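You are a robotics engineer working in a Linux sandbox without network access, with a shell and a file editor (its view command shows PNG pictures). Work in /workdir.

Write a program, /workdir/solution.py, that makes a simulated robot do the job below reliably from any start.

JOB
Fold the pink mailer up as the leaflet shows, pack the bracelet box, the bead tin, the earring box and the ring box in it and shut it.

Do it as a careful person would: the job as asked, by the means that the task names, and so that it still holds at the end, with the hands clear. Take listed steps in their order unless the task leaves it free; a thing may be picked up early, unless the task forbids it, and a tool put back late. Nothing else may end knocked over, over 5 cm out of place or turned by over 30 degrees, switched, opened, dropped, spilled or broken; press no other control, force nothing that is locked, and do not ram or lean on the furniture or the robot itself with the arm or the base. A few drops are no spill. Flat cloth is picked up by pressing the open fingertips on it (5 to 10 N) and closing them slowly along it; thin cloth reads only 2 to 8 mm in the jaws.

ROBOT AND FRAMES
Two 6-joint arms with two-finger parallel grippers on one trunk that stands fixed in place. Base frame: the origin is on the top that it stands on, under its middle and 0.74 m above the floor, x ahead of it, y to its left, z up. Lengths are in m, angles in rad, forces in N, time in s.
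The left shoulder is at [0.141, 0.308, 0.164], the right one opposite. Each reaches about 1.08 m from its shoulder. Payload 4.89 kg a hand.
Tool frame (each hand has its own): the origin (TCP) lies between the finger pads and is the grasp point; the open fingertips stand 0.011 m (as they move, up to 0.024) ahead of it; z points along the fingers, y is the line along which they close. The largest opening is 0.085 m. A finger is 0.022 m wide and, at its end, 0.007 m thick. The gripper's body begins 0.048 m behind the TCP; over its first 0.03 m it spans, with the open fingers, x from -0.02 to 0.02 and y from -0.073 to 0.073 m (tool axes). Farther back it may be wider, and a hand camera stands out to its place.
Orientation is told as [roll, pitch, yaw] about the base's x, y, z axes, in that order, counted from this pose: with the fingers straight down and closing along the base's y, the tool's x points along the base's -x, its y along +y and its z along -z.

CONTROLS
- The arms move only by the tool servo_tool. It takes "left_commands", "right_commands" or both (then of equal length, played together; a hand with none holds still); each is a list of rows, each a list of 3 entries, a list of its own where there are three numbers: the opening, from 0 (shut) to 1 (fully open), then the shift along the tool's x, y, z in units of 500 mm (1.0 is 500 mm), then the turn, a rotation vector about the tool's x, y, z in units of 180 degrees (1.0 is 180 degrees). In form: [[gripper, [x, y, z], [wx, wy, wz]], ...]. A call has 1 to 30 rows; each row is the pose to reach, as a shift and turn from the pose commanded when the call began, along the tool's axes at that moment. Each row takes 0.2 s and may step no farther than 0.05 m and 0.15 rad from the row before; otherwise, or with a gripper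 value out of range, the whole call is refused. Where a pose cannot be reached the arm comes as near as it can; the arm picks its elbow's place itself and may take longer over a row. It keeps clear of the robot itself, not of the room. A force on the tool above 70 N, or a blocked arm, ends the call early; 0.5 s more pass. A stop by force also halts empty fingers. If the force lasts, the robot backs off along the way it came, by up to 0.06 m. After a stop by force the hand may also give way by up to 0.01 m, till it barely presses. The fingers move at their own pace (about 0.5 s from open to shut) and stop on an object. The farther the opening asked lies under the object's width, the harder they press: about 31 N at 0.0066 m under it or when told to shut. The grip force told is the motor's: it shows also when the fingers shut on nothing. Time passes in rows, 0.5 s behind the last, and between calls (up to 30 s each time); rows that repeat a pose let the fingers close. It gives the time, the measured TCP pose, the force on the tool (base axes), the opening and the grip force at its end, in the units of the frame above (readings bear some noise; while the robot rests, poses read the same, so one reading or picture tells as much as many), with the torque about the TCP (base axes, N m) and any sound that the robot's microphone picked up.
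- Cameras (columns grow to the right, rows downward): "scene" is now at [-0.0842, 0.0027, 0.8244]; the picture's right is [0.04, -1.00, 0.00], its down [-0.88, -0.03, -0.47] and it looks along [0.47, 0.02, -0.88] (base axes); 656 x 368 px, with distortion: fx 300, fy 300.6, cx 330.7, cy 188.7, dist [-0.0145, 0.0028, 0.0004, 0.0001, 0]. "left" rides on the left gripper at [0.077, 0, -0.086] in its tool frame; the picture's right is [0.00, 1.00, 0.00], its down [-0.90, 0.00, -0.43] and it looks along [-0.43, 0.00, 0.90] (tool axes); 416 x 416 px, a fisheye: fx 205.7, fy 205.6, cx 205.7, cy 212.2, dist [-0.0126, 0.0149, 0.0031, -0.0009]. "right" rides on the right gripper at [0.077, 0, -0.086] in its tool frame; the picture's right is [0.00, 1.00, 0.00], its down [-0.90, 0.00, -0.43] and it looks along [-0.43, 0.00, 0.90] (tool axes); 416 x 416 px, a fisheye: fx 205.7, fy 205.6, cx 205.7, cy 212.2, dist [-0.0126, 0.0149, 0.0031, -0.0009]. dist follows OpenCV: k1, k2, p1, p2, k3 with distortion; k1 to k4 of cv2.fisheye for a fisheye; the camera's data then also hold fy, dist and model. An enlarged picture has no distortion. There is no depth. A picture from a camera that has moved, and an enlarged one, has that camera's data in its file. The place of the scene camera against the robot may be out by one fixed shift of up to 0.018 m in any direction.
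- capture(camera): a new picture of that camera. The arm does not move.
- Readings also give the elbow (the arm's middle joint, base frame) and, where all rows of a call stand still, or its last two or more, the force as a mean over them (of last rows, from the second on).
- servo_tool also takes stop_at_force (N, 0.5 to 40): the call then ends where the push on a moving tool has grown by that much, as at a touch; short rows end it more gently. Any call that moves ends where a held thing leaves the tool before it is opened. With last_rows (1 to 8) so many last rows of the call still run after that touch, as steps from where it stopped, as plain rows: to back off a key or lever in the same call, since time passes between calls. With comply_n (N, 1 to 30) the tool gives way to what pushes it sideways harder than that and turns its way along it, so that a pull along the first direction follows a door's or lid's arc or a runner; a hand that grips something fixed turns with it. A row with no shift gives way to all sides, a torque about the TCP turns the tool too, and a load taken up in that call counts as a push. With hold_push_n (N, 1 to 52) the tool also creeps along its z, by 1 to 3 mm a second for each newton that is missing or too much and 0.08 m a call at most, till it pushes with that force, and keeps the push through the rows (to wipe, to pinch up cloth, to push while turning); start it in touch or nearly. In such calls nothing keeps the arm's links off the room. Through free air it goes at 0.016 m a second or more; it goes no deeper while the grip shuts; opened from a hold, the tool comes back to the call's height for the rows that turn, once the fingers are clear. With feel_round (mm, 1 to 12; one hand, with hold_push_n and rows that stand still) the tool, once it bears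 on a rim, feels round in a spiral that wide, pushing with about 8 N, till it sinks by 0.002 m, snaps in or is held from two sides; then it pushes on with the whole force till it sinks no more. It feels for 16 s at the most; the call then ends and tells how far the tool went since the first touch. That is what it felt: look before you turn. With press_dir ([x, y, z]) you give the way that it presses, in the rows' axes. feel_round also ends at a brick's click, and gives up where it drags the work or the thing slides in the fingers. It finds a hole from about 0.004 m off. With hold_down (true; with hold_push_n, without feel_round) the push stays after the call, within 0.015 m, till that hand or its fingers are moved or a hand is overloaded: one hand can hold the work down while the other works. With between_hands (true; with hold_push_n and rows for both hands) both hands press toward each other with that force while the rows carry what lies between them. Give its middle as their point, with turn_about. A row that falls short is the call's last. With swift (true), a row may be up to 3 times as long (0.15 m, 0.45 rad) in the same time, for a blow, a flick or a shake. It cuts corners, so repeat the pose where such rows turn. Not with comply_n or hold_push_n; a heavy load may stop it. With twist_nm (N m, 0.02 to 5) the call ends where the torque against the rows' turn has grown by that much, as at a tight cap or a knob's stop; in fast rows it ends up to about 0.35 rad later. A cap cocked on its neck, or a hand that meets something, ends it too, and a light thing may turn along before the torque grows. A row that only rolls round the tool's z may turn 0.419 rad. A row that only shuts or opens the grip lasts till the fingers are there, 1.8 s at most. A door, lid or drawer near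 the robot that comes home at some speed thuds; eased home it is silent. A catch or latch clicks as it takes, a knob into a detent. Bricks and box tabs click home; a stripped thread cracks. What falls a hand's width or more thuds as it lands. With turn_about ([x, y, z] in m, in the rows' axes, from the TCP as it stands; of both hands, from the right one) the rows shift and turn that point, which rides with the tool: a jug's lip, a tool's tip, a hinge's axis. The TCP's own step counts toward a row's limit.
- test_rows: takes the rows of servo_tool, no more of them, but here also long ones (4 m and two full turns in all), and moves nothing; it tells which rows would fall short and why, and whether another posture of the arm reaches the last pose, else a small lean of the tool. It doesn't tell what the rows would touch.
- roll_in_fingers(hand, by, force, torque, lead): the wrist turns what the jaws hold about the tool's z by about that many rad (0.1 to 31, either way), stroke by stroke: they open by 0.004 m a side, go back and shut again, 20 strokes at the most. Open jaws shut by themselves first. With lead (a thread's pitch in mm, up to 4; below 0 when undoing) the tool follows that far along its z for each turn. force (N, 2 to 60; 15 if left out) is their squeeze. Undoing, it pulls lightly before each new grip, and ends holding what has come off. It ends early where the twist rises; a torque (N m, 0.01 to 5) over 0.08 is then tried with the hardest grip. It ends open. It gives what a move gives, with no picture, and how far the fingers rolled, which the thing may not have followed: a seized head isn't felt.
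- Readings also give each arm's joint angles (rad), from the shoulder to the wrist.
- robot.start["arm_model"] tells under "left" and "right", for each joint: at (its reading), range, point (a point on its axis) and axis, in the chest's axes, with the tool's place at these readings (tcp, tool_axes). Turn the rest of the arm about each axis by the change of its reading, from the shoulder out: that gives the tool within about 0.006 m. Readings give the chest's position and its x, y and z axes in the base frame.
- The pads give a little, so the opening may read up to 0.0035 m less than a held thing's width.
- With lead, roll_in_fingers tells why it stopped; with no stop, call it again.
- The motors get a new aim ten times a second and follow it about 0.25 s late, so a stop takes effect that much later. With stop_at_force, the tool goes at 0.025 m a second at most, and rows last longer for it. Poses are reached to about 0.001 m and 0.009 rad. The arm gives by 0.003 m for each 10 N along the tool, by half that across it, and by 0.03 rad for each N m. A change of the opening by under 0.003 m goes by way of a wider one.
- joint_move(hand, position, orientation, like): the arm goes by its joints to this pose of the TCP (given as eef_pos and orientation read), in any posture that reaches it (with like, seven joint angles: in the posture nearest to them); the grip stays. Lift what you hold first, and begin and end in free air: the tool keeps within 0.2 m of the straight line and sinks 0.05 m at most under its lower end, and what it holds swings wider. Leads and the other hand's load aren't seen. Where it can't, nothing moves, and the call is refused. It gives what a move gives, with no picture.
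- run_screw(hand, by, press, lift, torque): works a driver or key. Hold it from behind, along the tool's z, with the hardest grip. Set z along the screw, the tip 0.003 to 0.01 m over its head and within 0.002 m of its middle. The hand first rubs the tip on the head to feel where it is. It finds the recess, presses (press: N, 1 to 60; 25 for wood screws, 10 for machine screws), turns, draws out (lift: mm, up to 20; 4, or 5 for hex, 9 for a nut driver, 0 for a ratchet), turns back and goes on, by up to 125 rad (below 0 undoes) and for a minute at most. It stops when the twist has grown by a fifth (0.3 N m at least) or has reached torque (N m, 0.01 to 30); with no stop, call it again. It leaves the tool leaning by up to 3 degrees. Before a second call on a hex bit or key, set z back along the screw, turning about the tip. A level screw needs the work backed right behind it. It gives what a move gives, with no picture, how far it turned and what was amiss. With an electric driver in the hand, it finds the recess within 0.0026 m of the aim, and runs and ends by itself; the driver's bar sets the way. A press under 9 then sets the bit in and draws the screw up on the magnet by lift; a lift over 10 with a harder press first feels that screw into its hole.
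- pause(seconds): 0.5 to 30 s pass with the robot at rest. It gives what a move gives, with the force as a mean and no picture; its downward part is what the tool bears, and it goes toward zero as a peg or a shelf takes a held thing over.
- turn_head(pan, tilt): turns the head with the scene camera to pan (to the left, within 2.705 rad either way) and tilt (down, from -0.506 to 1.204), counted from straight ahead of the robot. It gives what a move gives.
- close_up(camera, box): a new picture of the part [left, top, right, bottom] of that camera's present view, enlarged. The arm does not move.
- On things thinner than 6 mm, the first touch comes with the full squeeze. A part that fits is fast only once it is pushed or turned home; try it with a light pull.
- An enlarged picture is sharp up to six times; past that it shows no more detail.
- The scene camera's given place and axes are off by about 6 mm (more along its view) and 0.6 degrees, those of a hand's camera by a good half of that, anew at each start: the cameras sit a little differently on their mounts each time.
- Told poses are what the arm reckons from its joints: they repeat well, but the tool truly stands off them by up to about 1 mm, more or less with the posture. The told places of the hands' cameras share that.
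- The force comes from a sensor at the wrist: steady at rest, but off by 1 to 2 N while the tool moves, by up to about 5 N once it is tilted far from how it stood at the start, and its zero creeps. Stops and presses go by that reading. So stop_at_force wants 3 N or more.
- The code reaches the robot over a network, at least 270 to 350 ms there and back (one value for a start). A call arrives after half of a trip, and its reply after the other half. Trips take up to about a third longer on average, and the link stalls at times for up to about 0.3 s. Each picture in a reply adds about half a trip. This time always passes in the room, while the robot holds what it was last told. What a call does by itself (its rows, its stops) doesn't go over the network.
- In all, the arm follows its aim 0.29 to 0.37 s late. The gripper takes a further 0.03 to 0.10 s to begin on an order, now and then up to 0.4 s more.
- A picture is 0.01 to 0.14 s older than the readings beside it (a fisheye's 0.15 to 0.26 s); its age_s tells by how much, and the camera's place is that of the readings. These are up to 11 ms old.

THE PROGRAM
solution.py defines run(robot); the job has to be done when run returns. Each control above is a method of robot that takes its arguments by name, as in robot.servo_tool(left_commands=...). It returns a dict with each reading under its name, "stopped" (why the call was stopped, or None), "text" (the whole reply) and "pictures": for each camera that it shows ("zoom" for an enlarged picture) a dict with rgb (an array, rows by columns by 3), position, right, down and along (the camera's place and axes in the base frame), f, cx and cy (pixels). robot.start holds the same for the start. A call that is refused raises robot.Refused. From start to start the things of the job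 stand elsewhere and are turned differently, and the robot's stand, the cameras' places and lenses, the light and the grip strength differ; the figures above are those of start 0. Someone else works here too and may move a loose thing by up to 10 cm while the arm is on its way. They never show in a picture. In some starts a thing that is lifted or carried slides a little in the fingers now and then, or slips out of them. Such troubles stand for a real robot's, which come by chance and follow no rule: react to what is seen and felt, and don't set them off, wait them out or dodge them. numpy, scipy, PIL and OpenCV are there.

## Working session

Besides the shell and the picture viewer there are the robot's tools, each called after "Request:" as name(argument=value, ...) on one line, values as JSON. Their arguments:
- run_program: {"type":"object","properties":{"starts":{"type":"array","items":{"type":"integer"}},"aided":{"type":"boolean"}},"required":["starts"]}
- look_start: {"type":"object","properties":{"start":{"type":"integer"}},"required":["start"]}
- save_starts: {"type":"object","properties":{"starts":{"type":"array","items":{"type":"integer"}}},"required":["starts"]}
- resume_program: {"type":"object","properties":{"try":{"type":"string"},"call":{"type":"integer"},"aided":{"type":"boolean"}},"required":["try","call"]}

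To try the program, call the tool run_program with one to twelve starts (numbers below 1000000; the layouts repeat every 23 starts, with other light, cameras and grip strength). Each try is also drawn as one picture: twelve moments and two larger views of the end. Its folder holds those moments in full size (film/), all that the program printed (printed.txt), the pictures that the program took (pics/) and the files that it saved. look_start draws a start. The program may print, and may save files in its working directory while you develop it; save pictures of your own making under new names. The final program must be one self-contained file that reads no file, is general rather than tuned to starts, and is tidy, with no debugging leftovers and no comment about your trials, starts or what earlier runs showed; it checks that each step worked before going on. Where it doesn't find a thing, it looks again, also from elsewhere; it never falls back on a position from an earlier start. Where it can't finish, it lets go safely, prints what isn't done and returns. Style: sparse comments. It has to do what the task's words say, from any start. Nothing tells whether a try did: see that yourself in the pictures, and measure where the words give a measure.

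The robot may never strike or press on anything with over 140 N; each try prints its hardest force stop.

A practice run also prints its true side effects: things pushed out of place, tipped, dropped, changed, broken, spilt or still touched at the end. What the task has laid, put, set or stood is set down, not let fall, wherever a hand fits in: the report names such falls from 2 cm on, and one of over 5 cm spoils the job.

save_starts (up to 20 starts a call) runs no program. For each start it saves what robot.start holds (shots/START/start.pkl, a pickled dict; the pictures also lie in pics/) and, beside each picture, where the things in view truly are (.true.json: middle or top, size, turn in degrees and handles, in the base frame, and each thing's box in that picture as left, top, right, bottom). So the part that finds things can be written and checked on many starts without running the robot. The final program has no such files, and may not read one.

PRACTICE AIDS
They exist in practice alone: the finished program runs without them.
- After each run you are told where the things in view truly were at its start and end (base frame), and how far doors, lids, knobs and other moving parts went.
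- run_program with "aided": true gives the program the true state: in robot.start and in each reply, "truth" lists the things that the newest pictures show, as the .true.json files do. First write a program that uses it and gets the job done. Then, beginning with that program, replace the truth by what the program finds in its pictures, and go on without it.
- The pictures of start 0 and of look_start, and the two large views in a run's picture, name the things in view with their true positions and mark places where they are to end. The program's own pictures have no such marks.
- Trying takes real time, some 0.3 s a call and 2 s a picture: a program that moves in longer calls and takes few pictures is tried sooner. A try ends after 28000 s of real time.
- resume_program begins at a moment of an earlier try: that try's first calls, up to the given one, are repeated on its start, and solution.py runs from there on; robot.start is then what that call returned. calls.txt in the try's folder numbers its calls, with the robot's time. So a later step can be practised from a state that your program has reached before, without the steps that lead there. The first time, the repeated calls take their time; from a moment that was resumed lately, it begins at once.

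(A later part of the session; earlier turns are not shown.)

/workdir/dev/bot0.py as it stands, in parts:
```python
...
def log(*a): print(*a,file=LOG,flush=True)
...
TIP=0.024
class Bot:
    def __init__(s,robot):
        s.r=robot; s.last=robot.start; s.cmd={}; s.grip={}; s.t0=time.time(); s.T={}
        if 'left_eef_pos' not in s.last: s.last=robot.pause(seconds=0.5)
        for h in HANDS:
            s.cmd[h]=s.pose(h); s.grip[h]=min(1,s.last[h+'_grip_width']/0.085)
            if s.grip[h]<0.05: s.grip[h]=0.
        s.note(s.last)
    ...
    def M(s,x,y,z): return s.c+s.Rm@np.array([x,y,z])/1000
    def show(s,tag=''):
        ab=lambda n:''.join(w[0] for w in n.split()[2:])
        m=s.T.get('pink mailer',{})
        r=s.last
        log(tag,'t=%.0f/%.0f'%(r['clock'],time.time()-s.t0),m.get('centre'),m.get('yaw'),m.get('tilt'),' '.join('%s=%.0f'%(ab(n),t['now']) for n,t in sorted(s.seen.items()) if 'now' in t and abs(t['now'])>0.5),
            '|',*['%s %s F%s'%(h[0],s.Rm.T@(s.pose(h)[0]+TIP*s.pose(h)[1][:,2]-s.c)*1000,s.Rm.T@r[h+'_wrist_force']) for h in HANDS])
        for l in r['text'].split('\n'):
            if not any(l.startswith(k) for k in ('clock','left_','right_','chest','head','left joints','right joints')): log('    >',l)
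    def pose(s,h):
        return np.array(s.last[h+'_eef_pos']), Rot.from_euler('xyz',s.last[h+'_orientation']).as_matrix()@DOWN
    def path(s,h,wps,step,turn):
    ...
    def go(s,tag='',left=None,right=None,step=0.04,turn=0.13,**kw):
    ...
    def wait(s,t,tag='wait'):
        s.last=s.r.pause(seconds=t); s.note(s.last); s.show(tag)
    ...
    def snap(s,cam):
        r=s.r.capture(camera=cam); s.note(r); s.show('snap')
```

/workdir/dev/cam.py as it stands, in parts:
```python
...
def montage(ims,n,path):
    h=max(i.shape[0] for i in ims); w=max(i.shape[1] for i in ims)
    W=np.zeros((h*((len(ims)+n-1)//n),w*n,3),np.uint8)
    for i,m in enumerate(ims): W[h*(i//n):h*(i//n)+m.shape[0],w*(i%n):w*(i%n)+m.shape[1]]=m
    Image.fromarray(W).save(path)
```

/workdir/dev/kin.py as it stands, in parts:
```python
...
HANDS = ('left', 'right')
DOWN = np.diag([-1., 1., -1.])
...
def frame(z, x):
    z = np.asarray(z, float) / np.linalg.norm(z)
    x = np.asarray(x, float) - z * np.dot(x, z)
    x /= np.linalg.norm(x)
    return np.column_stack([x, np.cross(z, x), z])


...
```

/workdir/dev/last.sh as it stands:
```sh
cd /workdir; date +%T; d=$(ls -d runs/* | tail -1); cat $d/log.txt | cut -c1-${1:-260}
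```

```bash
cd /workdir; tail -3 runs/012_start12/calls.txt; cat > dev/e.py <<'E'
def run(robot):
    b=Bot(robot); M=b.M; Rm=b.Rm
    # tool y along mailer y; camera outward (+x)
    R=Rm@frame([0,0,-1],[1,0,0])
    z=33
    def B(x,y,g=1.0,z=z):   # inner finger's pad face at (x,y)
        tip=0.011+0.013*(1-g**2.4)
        return (M(x,y-42.5*g,z-(TIP-tip)*1000),R,g)
    b.go('up',left=[(M(0,-150,110),),B(110,-90,1,110),B(110,-90)])
    b.go('ear 1',left=[B(110,-35)],step=0.01)
    b.go('ear 2',left=[B(85,-30),B(60,-35)],step=0.01)
    b.go('ear 3',left=[B(60,-45,0.5),B(60,-52,0.3)],step=0.005)
    b.go('pinch',left=[B(60,-58,0.15),B(60,-60,0.0),(None,),(None,),(None,)],step=0.005)
    log(b.last['left_grip_width'])
    op=[B(60,-55,0.3),B(60,-45,0.5),B(60,-30,1.0),B(60,-30,1.0,90)]
    cl=[B(105,-30,1.0,90),B(105,-30),B(60,-35),B(60,-45,0.5),B(60,-52,0.3),B(60,-58,0.15),B(60,-60,0.0),(None,),(None,),(None,)]
    b.go('open',left=op,step=0.02)
    b.wait(2)
    b.go('pinch',left=cl,step=0.02)
    b.wait(15)
    b.go('open',left=op,step=0.02)
    b.wait(2)
    b.snap('left')
E
cat dev/kin.py dev/bot0.py dev/e.py > solution.py
```

```text
25 65.7 s pause
26 81.5 s pause
27 81.8 s capture
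```

Request:
resume_program(try="012_start12", call=26, aided=true)

```text
start 12: the program ran to its end; ended at 125 s after 12 calls; force stops 1, the hardest at 70 N; side effects: order box is still touched; picture: runs/013_start12/film.png
truly, at the start (base frame, m): pink mailer middle [0.247, -0.132, 0.001], turned 93.0 degrees; bracelet box middle [0.273, 0.222, 0.016], turned -104.0 degrees; pink mailer inside top [0.243, -0.133, 0.002], turned 93.0 degrees; bead tin middle [0.198, 0.238, 0.017], turned -107.0 degrees; earring box middle [0.12, 0.255, 0.017], turned -98.0 degrees; ring box middle [0.042, 0.273, 0.017], turned -106.0 degrees; pink mailer right front ear middle [0.327, -0.02, 0.001], turned to -0.0 degrees (shut 90.0, open 0.0); pink mailer front wall middle [0.334, -0.128, 0.001], turned to 0.0 degrees (shut 90.0, open 0.0); pink mailer right outer wall middle [0.242, -0.016, 0.001], turned to -0.0 degrees (shut 90.0, open 0.0); pink mailer right wall top middle [0.24, 0.018, 0.001], turned to 0.0 degrees (shut 90.0, open 0.0); pink mailer left front ear middle [0.338, -0.236, 0.001], turned to -0.0 degrees (shut 90.0, open 0.0); pink mailer right inner wall middle [0.239, 0.051, 0.001], turned to 0.0 degrees (shut 90.0, open 0.0); pink mailer left outer wall middle [0.253, -0.249, 0.001], turned to -0.0 degrees (shut 90.0, open 0.0); pink mailer right back ear middle [0.157, -0.028, 0.001], turned to 0.0 degrees (shut 90.0, open 0.0); pink mailer back wall middle [0.16, -0.137, 0.001], turned to -0.0 degrees (shut 90.0, open 0.0); pink mailer left wall top middle [0.255, -0.283, 0.001], turned to 0.0 degrees (shut 90.0, open 0.0)
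truly, at the end (base frame, m): pink mailer middle [0.246, -0.13, 0.001], turned 93.0 degrees; bracelet box middle [0.273, 0.222, 0.016], turned -104.0 degrees; pink mailer inside top [0.242, -0.131, 0.002], turned 93.0 degrees; bead tin middle [0.198, 0.238, 0.017], turned -107.0 degrees; earring box middle [0.12, 0.255, 0.017], turned -98.0 degrees; ring box middle [0.042, 0.273, 0.017], turned -106.0 degrees; pink mailer back wall middle [0.159, -0.135, 0.001], turned to 0.0 degrees (shut 90.0, open 0.0); pink mailer right front ear middle [0.303, -0.019, 0.03], turned to 0.2 degrees (shut 90.0, open 0.0); pink mailer front wall middle [0.308, -0.127, 0.031], turned to 78.6 degrees (shut 90.0, open 0.0); pink mailer left back ear middle [0.166, -0.243, 0.001], turned to 0.9 degrees (shut 90.0, open 0.0); pink mailer right back ear middle [0.156, -0.027, 0.001], turned to 0.5 degrees (shut 90.0, open 0.0); pink mailer left outer wall middle [0.252, -0.247, 0.001], turned to 0.2 degrees (shut 90.0, open 0.0); pink mailer right outer wall middle [0.241, -0.014, 0.001], turned to 0.0 degrees (shut 90.0, open 0.0); pink mailer lid middle [0.074, -0.139, 0.001], turned to -0.0 degrees (shut 90.0, open 0.0); pink mailer left front ear middle [0.314, -0.235, 0.03], turned to -1.9 degrees (shut 90.0, open 0.0); pink mailer right wall top middle [0.239, 0.02, 0.001], turned to 0.9 degrees (shut 90.0, open 0.0)
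truly, parts that move: pink mailer right front ear turns from 90 (shut) to 0 (open) degrees: -0 at the start, -15.2 to 6.7 on the way, 0.2 at the end; pink mailer front wall turns from 90 (shut) to 0 (open) degrees: 0 at the start, 0 to 145.8 on the way, 78.6 at the end; pink mailer right outer wall turns from 90 (shut) to 0 (open) degrees: -0 at the start, -2.9 to 0.3 on the way, 0 at the end; pink mailer right wall top turns from 90 (shut) to 0 (open) degrees: 0 at the start, 0 to 2.7 on the way, 0.9 at the end; pink mailer left front ear turns from 90 (shut) to 0 (open) degrees: -0 at the start, -15.2 to -0 on the way, -1.9 at the end; pink mailer right inner wall turns from 90 (shut) to 0 (open) degrees: 0 at the start, 0 to 0 on the way, -0 at the end; pink mailer left outer wall turns from 90 (shut) to 0 (open) degrees: -0 at the start, -0 to 0.8 on the way, 0.2 at the end; pink mailer right back ear turns from 90 (shut) to 0 (open) degrees: 0 at the start, 0 to 0.5 on the way, 0.5 at the end
```

```bash
/workdir/dev/last.sh
```

```text
20:55:38
up t=86/13 [0.239, -0.132, 0.001] 93.0 0 fw=79 lfe=-2 rfe=-2 | l [ 109.6 -132.9   19.8] F[0.4 0.8 0.3] r [ 0.2 33.6  1.6] F[-2.   2.4 18. ]
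ear 1 t=89/20 [0.239, -0.132, 0.002] 93.0 1 fw=122 lbe=1 lfe=-2 low=1 rfe=7 row=-3 rwt=3 | l [110.4 -79.   19.6] F[ 1.4 -2.9  0.8] r [-0.2 33.5  2.4] F[-1.9  2.8 20.9]
ear 2 t=91/29 [0.238, -0.132, 0.001] 93.0 0 fw=130 lbe=1 lfe=-2 low=1 rwt=1 | l [ 60.1 -78.2  20.2] F[ 0.8 -0.6  0.9] r [-0.1 32.6  1.3] F[-1.9  2.3 18.7]
ear 3 t=93/34 [0.238, -0.132, 0.001] 93.0 0 fw=112 lbe=1 lfe=-2 low=1 rwt=1 | l [ 60.1 -65.2  31.8] F[ 0.  -1.4 -0.1] r [-0.  32.5  1.4] F[-1.7  2.  18.2]
pinch t=95/41 [0.238, -0.132, 0.001] 93.0 0 fw=101 lbe=1 lfe=-2 low=1 rwt=1 | l [ 60.2 -60.2  33. ] F[ 0.5 -0.3  0.4] r [-0.  32.5  1.4] F[-1.9  1.9 18.3]
0.0
open t=97/48 [0.238, -0.132, 0.001] 93.0 0 fw=79 lbe=1 lfe=-2 low=1 rwt=1 | l [ 60.2 -72.4  76.9] F[ 0.6  0.9 -0.3] r [-0.1 32.4  1.4] F[-1.6  1.8 18.1]
wait t=100/54 [0.238, -0.132, 0.001] 93.0 0 fw=79 lbe=1 lfe=-2 low=1 rwt=1 | l [ 60.1 -72.5  76.9] F[ 0.4  0.9 -0.3] r [-0.1 32.4  1.4] F[-1.5  1.3 18.1]
pinch t=104/66 [0.247, -0.131, 0.001] 93.0 0 fw=90 lbe=1 lfe=-2 rwt=1 | l [ 59.6 -54.9  32.8] F[ 0.5 -0.3  0. ] r [-0.3 41.   1.9] F[0.2 0.3 0.9]
    > stops so far: 1, the hardest at 70 N
    > stopped in row 13 (right hand): the force on the tool passed its limit at 70 N (the readings are from after the stop); the commanded pose is now the measured one
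wait t=120/120 [0.246, -0.13, 0.001] 93.0 0 fw=90 lbe=1 lfe=-2 rwt=1 | l [ 58.5 -55.7  32.8] F[0.8 0.9 0.1] r [-1.3 40.   1.9] F[-0.1 -0.1  0.2]
    > stops so far: 1, the hardest at 70 N
open t=122/128 [0.246, -0.13, 0.001] 93.0 0 fw=79 lbe=1 lfe=-2 rwt=1 | l [ 58.1 -64.6  77.1] F[ 0.8  1.3 -0.1] r [-1.3 40.   1.9] F[ 0.5 -0.1  0. ]
    > stops so far: 1, the hardest at 70 N
wait t=125/133 [0.246, -0.13, 0.001] 93.0 0 fw=79 lbe=1 lfe=-2 rwt=1 | l [ 58.2 -64.6  76.9] F[ 0.8  1.3 -0.2] r [-1.3 40.   1.9] F[ 0.2 -0.3  0. ]
    > stops so far: 1, the hardest at 70 N
snap t=125/140 [0.246, -0.13, 0.001] 93.0 0 fw=79 lbe=1 lfe=-2 rwt=1 | l [ 58.2 -64.6  76.9] F[ 0.8  1.3 -0.2] r [-1.3 40.   1.9] F[ 0.2 -0.3  0. ]
    > stops so far: 1, the hardest at 70 N
```

```bash
cd /workdir
cat > dev/sim.py <<'E'
"""My own rough stand-in for the robot and the mailer, for planning."""
import numpy as np, mujoco, cv2, sys, os, copy, pickle
sys.path.insert(0,os.path.dirname(__file__))
from kin import *
T=1.7
def mx(P): return [(-x,y) for x,y in P]
EAR=[(83.5,57.4),(131,57.6),(135,62),(135,100),(110,114),(83.5,116.5)]
WING=[(78,120),(88,122),(97,127),(108,136),(120,149),(131,167),(131,204.5),(78,223)]
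def panels():
    L=[('base',None,[(-85.8,-56),(85.8,-56),(85.8,56),(-85.8,56)],None,None,0),
       ('front wall','base',[(-83.5,-56),(83.5,-56),(83.5,-117.7),(-83.5,-117.7)],(0,-56),(-1,0),167),
       ('back wall','base',[(-83.5,56),(83.5,56),(83.5,118),(-83.5,118)],(0,56),(1,0),167),
       ('lid','back wall',[(-78,118),(78,118),(78,227.6),(-78,227.6)],(0,118),(1,0),156),
       ('tuck flap','lid',[(-73,227.6),(73,227.6),(73,268),(68,279),(57,284.6),(-57,284.6),(-68,279),(-73,268)],(0,227.6),(1,0),146)]
    for n,s in (('right',1),('left',-1)):
        f=lambda P:[(s*x,y) for x,y in P]
        L+=[(n+' front ear','front wall',f([(x,-y) for x,y in EAR]),(s*83.5,-87),(0,-s),59),
            (n+' back ear','back wall',f(EAR),(s*83.5,87),(0,-s),59),
            (n+' lid wing','lid',f(WING),(s*78,172),(0,-s),103),
            (n+' outer wall','base',f([(85.8,-56.6),(147.8,-56.6),(147.8,56.6),(85.8,56.6)]),(s*85.8,0),(0,-s),112),
            (n+' wall top',n+' outer wall',f([(147.8,-54.5),(152.8,-54.5),(152.8,54.5),(147.8,54.5)]),(s*147.8,0),(0,-s),110),
            (n+' inner wall',n+' wall top',f([(152.8,-54.5),(213.4,-52),(213.4,52),(152.8,54.5)]),(s*152.8,0),(0,-s),110)]
    return L
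PAN=panels()
def tipz(w): return (24-56.83+np.sqrt(57.15**2-(w*500-6)**2))/1000
ITEMS={'bracelet box':(.077,.047,.02),'bead tin':(.056,.056,.022),'earring box':(.052,.052,.022),'ring box':(.042,.042,.021)}
def xml(things,mu_pad,mu_card,mu_table):
    m=things['pink mailer']; assets=''
    def body(name):
        nonlocal assets
        n,par,P,piv,ax,L=[p for p in PAN if p[0]==name][0]
        V=[(x/1e3,y/1e3,z/1e3) for x,y in P for z in (-T/2,T/2)]
        assets+='<mesh name="%s" vertex="%s"/>'%(n,' '.join('%g %g %g'%v for v in V))
        g='<geom name="%s" type="mesh" mesh="%s" density="260" friction="%g" contype="1" conaffinity="7" rgba="1 .6 .7 1"/>'%(n,n,mu_card)
        kids=''.join(body(p[0]) for p in PAN if p[1]==name)
        if par is None: return '<body name="base" pos="%g %g %g" euler="0 0 %g"><joint type="free" armature="0"/>%s%s</body>'%(*m['centre'][:2],T/2e3,m['yaw'],g,kids)
        k=0.13/167*L
        return '<body name="%s"><joint name="%s" pos="%g %g 0" axis="%g %g 0" stiffness="%g" damping="%g" armature="2e-5" frictionloss="%g" range="-60 178"/>%s%s</body>'%(n,n,piv[0]/1e3,piv[1]/1e3,*ax,k,k*0.02,k*0.02,g,kids)
    B=body('base'); G=''; A=''
    for h in HANDS:
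        c='contype="2" conaffinity="5" friction="%g" rgba=".3 .3 .33 1" mass="0.001"'%0.6
        F=''
        for s in (1,-1):
            F+=f'''<body name="{h}f{s}"><inertial pos="0 0 0" mass="0.1" diaginertia="1e-4 1e-4 1e-4"/><joint name="{h}f{s}" type="slide" axis="0 {s} 0" damping="150" range="0 0.0426"/><joint name="{h}z{s}" type="slide" axis="0 0 1" damping="10"/>
<geom name="{h} pad{s}" type="box" pos="0 {s*.0035} {-.01875}" size=".011 .0035 .01875" contype="2" conaffinity="5" friction="{mu_pad}" priority="1" rgba=".7 .7 .7 1" mass=".001"/>
<geom name="{h} back{s}" type="box" pos="0 {s*.010} -.022" size=".0075 .003 .016" {c}/>
<geom name="{h} heel{s}" type="box" pos="0 {s*.0165} -.046" size=".0135 .0155 .008" {c}/></body>
<body name="{h}i{s}" pos="0 {s*.0127} -.059"><inertial pos="0 0 0" mass="0.05" diaginertia="1e-3 1e-3 1e-3"/><joint name="{h}i{s}" axis="{-s} 0 0"/><geom name="{h} inner{s}" type="box" pos="0 0 .019" size=".0195 .006 .024" {c}/></body>
<body name="{h}o{s}"><inertial pos="0 0 0" mass="0.05" diaginertia="1e-3 1e-3 1e-3"/><joint name="{h}oy{s}" type="slide" axis="0 {s} 0"/><joint name="{h}oz{s}" type="slide" axis="0 0 1"/><joint name="{h}o{s}" axis="{s} 0 0"/><geom name="{h} outer{s}" type="box" pos="0 0 -.026" size=".0135 .007 .03" {c}/></body>'''
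            A+=f'<position name="{h}f{s}" joint="{h}f{s}" kp="9400" forcerange="-31 31"/>'
        G+=f'''<body name="{h}" gravcomp="1"><inertial pos="0 0 0" mass="2" diaginertia=".02 .02 .02"/><joint name="{h}" type="free"/>
<geom name="{h} palm" type="box" pos="0 0 -.07" size=".016 .02 .022" {c}/><geom name="{h} palm2" type="box" pos="0 0 -.082" size=".018 .042 .014" {c}/>
<geom name="{h} body" type="cylinder" pos="0 0 -.14" size=".0378 .05" {c}/><geom name="{h} wrist" type="cylinder" pos="0 0 -.24" size=".042 .055" {c}/>
<geom name="{h} box" type="box" pos="-.044 0 -.096" size=".011 .017 .019" {c}/><geom name="{h} cam" type="box" pos=".082 0 -.096" euler="0 -25.5 0" size=".013 .013 .013" {c}/>
<geom name="{h} stalk" type="capsule" fromto=".035 0 -.118 .07 0 -.103" size=".006" {c}/>{F}</body>'''
    I=''
    for n,s in ITEMS.items():
        if n in things:
            t=things[n]; g='type="cylinder" size="%g %g"'%(s[0]/2,s[2]/2) if 'tin' in n else 'type="box" size="%g %g %g"'%tuple(np.array(s)/2)
            I+='<body name="%s" pos="%g %g %g" euler="0 0 %g"><freejoint/><geom name="%s" %s mass="0.03" friction="0.6" contype="4" conaffinity="7" rgba=".3 .5 .9 1"/></body>'%(n,*t['centre'][:2],s[2]/2,t['yaw'],n,g)
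    return f'''<mujoco><option timestep="0.001" integrator="implicitfast" cone="elliptic" impratio="5"><flag multiccd="enable"/></option>
<default><geom solref="0.004 1" solimp="0.95 0.99 0.0005"/></default><asset>{assets}</asset><worldbody>
<geom name="table" type="plane" size="2 2 .1" friction="{mu_table}" contype="4" conaffinity="7" rgba=".5 .65 .55 1"/>
<geom name="post" type="cylinder" pos="0 0 .4" size=".02 .4" contype="4" conaffinity="3" rgba=".3 .3 .5 1"/>
<geom name="foot" type="cylinder" pos="0 0 .02" size=".047 .02" contype="4" conaffinity="3" rgba=".6 .6 .6 1"/>
<geom name="lb" type="cylinder" pos=".06 .42 .1" size=".07 .1" contype="4" conaffinity="3" rgba=".4 .4 .4 1"/>
<geom name="rb" type="cylinder" pos=".06 -.42 .1" size=".07 .1" contype="4" conaffinity="3" rgba=".4 .4 .4 1"/>
{B}{I}{G}</worldbody><equality>{eqs()}</equality><actuator>{A}</actuator></mujoco>'''
def eqs():
    y=np.linspace(0,.0426,30); E=''
    tz=tipz(2*y); ai=np.arctan2(y+.0067-.0127,tz-.045+.059+.0)*0+np.arcsin((y-.006)/.05715)
    oa=np.radians(40-42*(y/.0426)**1.1)
    for h in HANDS:
        E+=f'<joint joint1="{h}f-1" joint2="{h}f1" solref="0.003 1" solimp=".99 .999 .001"/>'
        for s in (1,-1):
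            for j,v in (('z',tz),('i',ai),('oy',y+.025),('oz',tz-.044),('o',oa)):
                c=np.polyfit(y,v,4)[::-1]
                E+=f'<joint joint1="{h}{j}{s}" joint2="{h}f{s}" polycoef="{" ".join("%g"%x for x in c)}" solref="0.003 1" solimp=".99 .999 .001"/>'
    return E
class Refused(Exception): pass
class Sim:
    Refused=Refused
    def __init__(s,start=12,mailer=None,mu_pad=1.0,mu_card=0.5,mu_table=0.5,keep=0.57,stiff=1.0,rev=25):
        import json
        st=pickle.load(open(f'/workdir/shots/{start}/start.pkl','rb')); th={}
        for c in ['scene','left','right']:
            for t in json.load(open(f'/workdir/shots/{start}/pics/000_{c}.true.json'))['things']: th[t['name']]=t
        if mailer: th['pink mailer']=dict(centre=list(mailer[:2]),yaw=mailer[2])
        s.m=m=mujoco.MjModel.from_xml_string(xml(th,mu_pad,mu_card,mu_table)); s.d=d=mujoco.MjData(m); s.keep=keep; s.rev=np.radians(rev)
        s.names=[p[0] for p in PAN[1:]]; s.j=np.array([m.joint(n).id for n in s.names]); s.qa=m.jnt_qposadr[s.j]
        m.jnt_stiffness[s.j]*=stiff
        s.S=dict(rest=np.zeros(len(s.j)),lock={'left':False,'right':False},cmd={},g={},aim={},f={},gaim={},F={},T={},k=m.jnt_stiffness[s.j].copy(),q={})
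        for h in HANDS:
            p=np.array(st[h+'_eef_pos']); R=Rot.from_euler('xyz',st[h+'_orientation']).as_matrix()@DOWN
            a=m.joint(h).qposadr[0]; d.qpos[a:a+3]=p; d.qpos[a+3:a+7]=Rot.from_matrix(R).as_quat(scalar_first=True)
            s.S['cmd'][h]=(p,R); s.S['g'][h]=1.; s.S['f'][h]=(p.copy(),R.copy()); s.S['gaim'][h]=1.; s.S['F'][h]=np.zeros(3); s.S['T'][h]=np.zeros(3)
        s.frames=[]; s.events=[]; s.peak={}; s.watch=None; s.touched=set()
        s.run(1.0,dict(s.S['cmd'])); d.time=0; s.start=s.reply(); s.start['pictures']=st['pictures']
    def save(s): return pickle.dumps((s.S,s.d.qpos.copy(),s.d.qvel.copy(),s.d.time,s.d.ctrl.copy()))
    def load(s,b):
        s.S,q,v,t,c=pickle.loads(b); s.d.qpos[:]=q; s.d.qvel[:]=v; s.d.time=t; s.d.ctrl[:]=c; s.crease(); mujoco.mj_forward(s.m,s.d); s.start=s.reply()
    def crease(s):
        m,d,S=s.m,s.d,s.S; q=d.qpos[s.qa]; r=S['rest']; y=np.radians(11)
        r[:]=np.maximum(r,np.where(q>r+y,s.keep*(q-y),-9)); r[:]=np.minimum(r,q+y+s.rev+0.3*np.abs(r))
        m.qpos_spring[s.qa]=r; m.jnt_stiffness[s.j]=S['k']
        for n,sg in (('left',-1),('right',1)):
            i=[s.names.index(n+x) for x in (' outer wall',' wall top',' inner wall')]; a=np.cumsum(q[i])
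            x=85.8+62*np.cos(a[0])+5*np.cos(a[1])+60.6*np.cos(a[2]); z=62*np.sin(a[0])+5*np.sin(a[1])+60.6*np.sin(a[2])
            if not S['lock'][n] and abs(x-81)<2.5 and z<5 and abs(a[0]-np.pi/2)<0.2: S['lock'][n]=True; s.events.append('click '+n)
            if S['lock'][n]: m.qpos_spring[s.qa[i]]=np.pi/2; m.jnt_stiffness[s.j[i]]=3
    def pose(s,h):
        b=s.d.body(h); return b.xpos.copy(),b.xmat.reshape(3,3).copy()
    def run(s,t,goal,stop=None):
        m,d,S=s.m,s.d,s.S; n=max(1,int(round(t/0.01))); a0=dict(S['cmd'])
        rv={h:Rot.from_matrix(a0[h][1].T@goal[h][1]).as_rotvec() for h in HANDS}
        for i in range(1,n+1):
            tg={}
            for h in HANDS:
                p=a0[h][0]+(goal[h][0]-a0[h][0])*i/n; R=a0[h][1]@cv2.Rodrigues(rv[h]*i/n)[0]; S['cmd'][h]=(p,R)
                fp,fR=S['f'][h]; w=cv2.Rodrigues(R@fR.T)[0].ravel()*0.1; v=(p-fp)*0.1
                S['f'][h]=(fp+v,cv2.Rodrigues(w)[0]@fR); tg[h]=(v*100,w*100)
                S['gaim'][h]+=np.clip(S['g'][h]-S['gaim'][h],-0.02,0.02)
                for k in (1,-1): d.ctrl[m.actuator(f'{h}f{k}').id]=S['gaim'][h]*0.0426 if S['gaim'][h]>1e-6 else -0.003
            for k in range(2):
                for h in HANDS:
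                    b=d.body(h); R=b.xmat.reshape(3,3); da=m.joint(h).dofadr[0]; fp,fR=S['f'][h]
                    e=R.T@(fp-b.xpos); F=R@(e*[6000,6000,3500]); Tq=33*cv2.Rodrigues(R.T@fR)[0].ravel()
                    d.qfrc_applied[da:da+3]=F+200*tg[h][0]+[0,0,9.81*0.4]; d.qfrc_applied[da+3:da+6]=Tq+1.5*R.T@tg[h][1]
                    m.dof_damping[da:da+3]=200; m.dof_damping[da+3:da+6]=1.5
                    S['F'][h]=S['F'][h]*0.8+0.2*d.qfrc_constraint[da:da+3]
                s.crease(); mujoco.mj_step(m,d,5)
            if i%5==0:
                for nm,q in zip(s.names,np.degrees(d.qpos[s.qa])): s.peak[nm]=max(s.peak.get(nm,-99),q)
                for c in d.contact:
                    g=sorted([m.geom(c.geom1).name,m.geom(c.geom2).name])
                    if c.dist<0 and any(x.split()[-1].rstrip('-1') in ('pad','back','heel','inner','outer','palm','palm2','body','wrist','box','cam','stalk') and x.split()[0] in HANDS and len(x.split())==2 for x in g) or (c.dist<0 and g[0]!='table' and set(g)&{'post','foot','lb','rb'}): s.touched.add(tuple(x.replace('-1','').replace('1','') for x in g))
                if s.watch: s.watch(s)
            if stop and stop(): return True
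        return False
    def servo_tool(s,left_commands=None,right_commands=None,stop_at_force=None,swift=False,**kw):
        S=s.S; C={'left':left_commands,'right':right_commands}; c0=dict(S['cmd']); n=len(left_commands or right_commands); assert n<=30
        F0={h:S['F'][h].copy() for h in HANDS}; stopped=None; extra=''
        def stop():
            return any(np.linalg.norm(S['F'][h])>70 or (stop_at_force and C[h] and np.linalg.norm(S['F'][h]-F0[h])>stop_at_force) for h in HANDS)
        for i in range(n):
            goal=dict(S['cmd']); t=0.2
            for h in HANDS:
                if C[h]:
                    g,v,w=C[h][i]; assert 0<=g<=1; S['g'][h]=g
                    goal[h]=(c0[h][0]+c0[h][1]@np.array(v)*0.5,c0[h][1]@Rot.from_rotvec(np.array(w)*np.pi).as_matrix())
                    dd=np.linalg.norm(goal[h][0]-S['cmd'][h][0]); rr=Rot.from_matrix(goal[h][1].T@S['cmd'][h][1]).as_rotvec(); k=3 if swift else 1
                    if dd>0.0501*k or np.linalg.norm(rr)>(0.419 if dd<1e-6 and np.hypot(*rr[:2])<1e-6 and not swift else 0.1501*k): raise Refused('step %g %g'%(dd,np.linalg.norm(rr)))
                    if stop_at_force: t=max(t,dd/0.025)
            if s.run(t,goal,stop):
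                stopped='force'
                for h in HANDS: p,R=s.pose(h); S['cmd'][h]=(p,R); S['f'][h]=(p,R)
                break
        s.run(0.8,dict(S['cmd']))
        return s.reply(stopped)
    def pause(s,seconds): s.run(min(seconds,1),dict(s.S['cmd'])); return s.reply()
    def capture(s,camera): return s.reply()
    def close_up(s,camera,box): return s.reply()
    def reply(s,stopped=None):
        r=dict(stopped=stopped,clock=s.d.time,pictures={}); d=s.d
        for h in HANDS:
            p,R=s.pose(h); r[h+'_eef_pos']=p.tolist(); r[h+'_orientation']=Rot.from_matrix(R@DOWN).as_euler('xyz').tolist()
            r[h+'_wrist_force']=s.S['F'][h].tolist(); r[h+'_grip_width']=float(d.joint(h+'f1').qpos[0]+d.joint(h+'f-1').qpos[0])
        tr=[]
        for n,b in [('pink mailer','base')]+[(n,n) for n in ITEMS if mujoco.mj_name2id(s.m,1,n)>=0]:
            R=d.body(b).xmat.reshape(3,3); tr.append(dict(name=n,centre=np.round(d.body(b).xpos,4).tolist(),yaw=round(np.degrees(np.arctan2(R[1,0],R[0,0])),1),tilt=round(np.degrees(np.arccos(min(1,R[2,2]))))))
        tr+=[dict(name='pink mailer '+n,now=float(np.degrees(d.qpos[a]))) for n,a in zip(s.names,s.qa)]
        r['truth']=tr; ev=s.events+(['stopped'] if stopped else [])
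        odd=sorted(t for t in s.touched if not any(x.endswith(' pad') for x in t))
        if odd: ev.append('touch '+', '.join('/'.join(t) for t in odd))
        r['text']='\n'.join(ev) or 'clock'; s.events=[]; s.touched=set()
        return r
    def draw(s,eye,at,w=400,h=320,f=520):
        m,d=s.m,s.d; eye=np.array(eye,float); R=frame(np.array(at)-eye,np.cross(np.array(at)-eye,Z))
        u,v=np.meshgrid(np.arange(w)-w/2,np.arange(h)-h/2); V=np.stack([u,v,0*u+f],-1).reshape(-1,3)@R.T; V/=np.linalg.norm(V,axis=1)[:,None]
        gid=np.zeros(len(V),np.int32); dist=np.zeros(len(V)); N=np.zeros(len(V)*3)
        mujoco.mj_multiRay(m,d,eye,V.ravel(),None,1,-1,gid,dist,N,len(V),5)
        N=N.reshape(-1,3); sh=0.55+0.45*np.abs(N@[0.35,0.5,0.79]); im=(m.geom_rgba[gid,:3]*sh[:,None]*255); im[gid<0]=230
        im=im.reshape(h,w,3).astype(np.uint8); g=gid.reshape(h,w); e=(g!=np.roll(g,1,0))|(g!=np.roll(g,1,1)); im[e]=im[e]//2
        return im
E
cat > dev/lrun.py <<'E'
import sys,time; sys.path.insert(0,'/workdir/dev')
from sim import *; from cam import montage
src=''.join(open('/workdir/dev/'+f).read() for f in ('kin.py','bot0.py',sys.argv[1]))
g={}; exec(src,g); s=Sim(12); t=time.time(); g['run'](s); print(time.time()-t)
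b=s.d.body('base'); c=b.xpos; R=b.xmat.reshape(3,3)
montage([s.draw(c+R@[0.45,-0.3,0.3],c+[0,0,0.08]),s.draw(c+R@[0.02,-0.5,0.15],c+[0,0,0.08])],2,'/workdir/m1.png')
E
sed -n '/^def run/,$p' runs/012_start12/solution.py > dev/e12.py; python3 dev/lrun.py e12.py; cut -c1-200 log.txt
```

```text
9.231695652008057
above t=8/1 [0.2476, -0.1384, 0.0042] 91.9 2 bw=1 fw=1 liw=-1 low=-3 lwt=-1 l=-3 rfe=2 row=2 tf=2 | l [   7.8 -134.6    5. ] F[0. 0. 0.] r [ 5.1 42.4  6. ] F[-0. -0.  0.]
    > touch foot/right lid wing
press t=10/2 [0.2476, -0.14, 0.0034] 91.6 1 bw=1 fw=1 liw=-1 low=-2 lwt=-1 l=-3 rfe=1 row=1 tf=2 | l [   2.3 -135.    -1.2] F[0. 0. 0.] r [ 6.4 42.4  6. ] F[-0. -0.  0.]
    > touch foot/right lid wing
touch t=11/2 [0.2476, -0.141, 0.0028] 91.4 1 bw=1 low=-2 l=-3 rfe=1 rlw=-1 row=1 tf=2 | l [   3.  -135.    -3.1] F[ 0. -0.  0.] r [ 7.3 42.4  6. ] F[-0. -0.  0.]
    > stopped
    > touch foot/right lid wing
z0 0.09527769604854297
press t=14/2 [0.2474, -0.1435, 0.0008] 91.0 0 bw=2 l=-2 rlw=-1 tf=1 | l [   6.5 -135.3   -3.1] F[ 0. -0.  0.] r [ 2.7 41.9  1.3] F[ 3.   0.6 18.4]
    > touch foot/right lid wing
in t=16/3 [0.2472, -0.1439, 0.0008] 90.9 0 bw=2 l=-3 rlw=-1 tf=1 | l [   1.2 -130.9   -2.8] F[-0.2 -9.1  0.1] r [ 2.5 41.8  1.3] F[-0.3  1.3 18.6]
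    > touch foot/right lid wing
lift1 t=17/3 [0.2469, -0.1441, 0.0008] 90.9 0 bw=2 fw=6 l=-3 rlw=-1 tf=1 | l [   1.1 -130.6    0.5] F[-0.  -9.   0.7] r [ 2.6 41.6  1.3] F[-0.8  1.7 17.9]
    > touch foot/right lid wing
swap t=19/3 [0.2469, -0.1442, 0.0008] 90.9 0 bw=2 fw=5 l=-2 rlw=-1 tf=1 | l [  -0.1 -129.     0.3] F[-0.  -1.8 -0.1] r [ 2.7 41.4  1.3] F[-0.7  0.7 18.5]
    > touch foot/right lid wing
arc 25 t=20/4 [0.247, -0.1442, 0.0008] 90.9 0 bw=2 fw=25 l=-3 rlw=-1 tf=1 | l [  -0.6 -119.4   13.1] F[-0.1 -1.  -0.3] r [ 2.7 41.4  1.3] F[-0.6  0.1 18.5]
    > touch foot/right lid wing
arc 45 t=22/4 [0.247, -0.1444, 0.0008] 90.9 0 bw=2 fw=45 l=-3 rlw=-1 tf=1 | l [  -0.4 -106.6   29.8] F[-0.2 -0.9 -0.5] r [ 2.9 41.3  1.3] F[-0.8 -0.3 18.4]
    > touch foot/right lid wing
to 70 t=24/4 [0.2472, -0.1445, 0.0008] 90.9 0 bw=2 fw=64 l=-3 rlw=-1 tf=1 | l [  0.1 -83.6  27.4] F[ 0.  -1.2 -0.4] r [ 3.  41.5  1.3] F[-0.9 -0.3 18.6]
    > touch foot/right lid wing
back t=26/5 [0.2473, -0.1446, 0.0008] 90.9 0 bw=2 fw=29 l=-3 rlw=-1 tf=1 | l [   0.1 -133.5   27.4] F[ 0. -0. -0.] r [ 3.1 41.5  1.3] F[-0.8 -0.8 18.5]
    > touch foot/right lid wing
wait t=27/5 [0.2474, -0.1447, 0.0008] 90.9 0 bw=2 fw=29 l=-3 rlw=-1 tf=1 | l [   0.2 -133.4   27.4] F[ 0. -0. -0.] r [ 3.2 41.6  1.3] F[-0.7 -0.8 18.5]
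    > touch foot/right lid wing
push t=29/5 [0.2474, -0.1449, 0.0008] 90.9 0 bw=2 fw=90 l=-3 rlw=-1 tf=2 | l [  0.2 -66.3  22.4] F[-0.2 -3.5 -0.8] r [ 3.4 41.7  1.3] F[-0.9 -0.2 18.6]
    > touch foot/right lid wing
back t=31/6 [0.2475, -0.145, 0.0008] 90.9 0 bw=2 fw=44 l=-3 rlw=-1 tf=1 | l [   0.1 -133.5   22.4] F[-0. -0. -0.] r [ 3.5 41.7  1.3] F[-0.9 -1.  18.3]
    > touch foot/right lid wing
wait t=32/6 [0.2477, -0.1451, 0.0008] 90.9 0 bw=2 fw=44 l=-3 rlw=-1 tf=1 | l [   0.2 -133.3   22.4] F[-0. -0. -0.] r [ 3.6 41.9  1.3] F[-0.8 -1.  18.5]
    > touch foot/right lid wing
push t=34/6 [0.2477, -0.1453, 0.0008] 90.9 0 bw=2 fw=120 l=-3 rlw=-1 tf=1 | l [  0.3 -49.4  23.1] F[-0.1 -3.5  1.8] r [ 3.8 42.   1.3] F[-0.8 -0.2 18.5]
    > touch foot/right lid wing
back t=36/7 [0.2478, -0.1454, 0.0008] 90.9 0 bw=2 fw=62 l=-3 rlw=-1 tf=1 | l [   0.1 -133.5   22.4] F[ 0. -0. -0.] r [ 3.9 42.   1.3] F[-0.8 -0.8 18.5]
    > touch foot/right lid wing
wait t=37/7 [0.248, -0.1454, 0.0008] 90.9 0 bw=2 fw=62 l=-4 rlw=-1 tf=2 | l [   0.1 -133.3   22.4] F[ 0. -0. -0.] r [ 3.9 42.1  1.3] F[-0.9 -1.  18.5]
    > touch foot/right lid wing
push t=39/7 [0.2479, -0.1457, 0.0008] 90.9 0 bw=2 fw=141 lfe=-13 l=-3 rfe=-13 rlw=-1 tf=1 | l [  0.4 -34.8  19. ] F[-0.1 -4.6  5.1] r [ 4.2 42.3  1.3] F[-1.   0.1 18.4]
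    > touch foot/right lid wing
back t=41/8 [0.2481, -0.1458, 0.0008] 90.9 0 bw=2 fw=74 l=-3 rlw=-1 tf=2 | l [   0.1 -133.4   17.4] F[ 0. -0. -0.] r [ 4.3 42.3  1.3] F[-0.9 -0.7 18.5]
    > touch foot/right lid wing
wait t=42/8 [0.2483, -0.1459, 0.0008] 90.9 0 bw=2 fw=74 l=-3 rlw=-1 tf=1 | l [   0.2 -133.2   17.4] F[ 0. -0. -0.] r [ 4.4 42.4  1.3] F[-1.1 -1.2 18.5]
    > touch foot/right lid wing
push t=45/8 [0.2483, -0.1464, 0.0008] 90.8 0 bw=3 fw=155 lfe=-26 l=-4 rfe=-26 rlw=-2 tf=2 | l [  0.7 -24.9  12.8] F[-0.2 -4.8  7.8] r [ 4.7 42.5  1.3] F[-1.7 -0.4 18.4]
    > touch foot/right lid wing, front wall/left inner
back t=47/9 [0.2492, -0.1468, 0.0008] 90.7 0 bw=1 fw=82 l=-1 | l [   0.6 -132.7   10.4] F[ 0. -0.  0.] r [ 5.1 43.1  1.3] F[-1.3 -2.1 18.5]
    > touch foot/right lid wing
wait t=48/9 [0.2493, -0.1469, 0.0008] 90.6 0 fw=82 | l [   1.  -132.6   10.4] F[ 0. -0.  0.] r [ 5.2 43.3  1.3] F[-0.9 -1.7 18.5]
    > touch foot/right lid wing
wait t=49/9 [0.2493, -0.1469, 0.0008] 90.6 0 fw=82 | l [   1.  -132.6   10.4] F[ 0. -0.  0.] r [ 5.2 43.4  1.3] F[-0.6 -1.1 18.5]
    > touch foot/right lid wing
snap t=49/9 [0.2493, -0.1469, 0.0008] 90.6 0 fw=82 | l [   1.  -132.6   10.4] F[ 0. -0.  0.] r [ 5.2 43.4  1.3] F[-0.6 -1.1 18.5]
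    > touch foot/right lid wing
```

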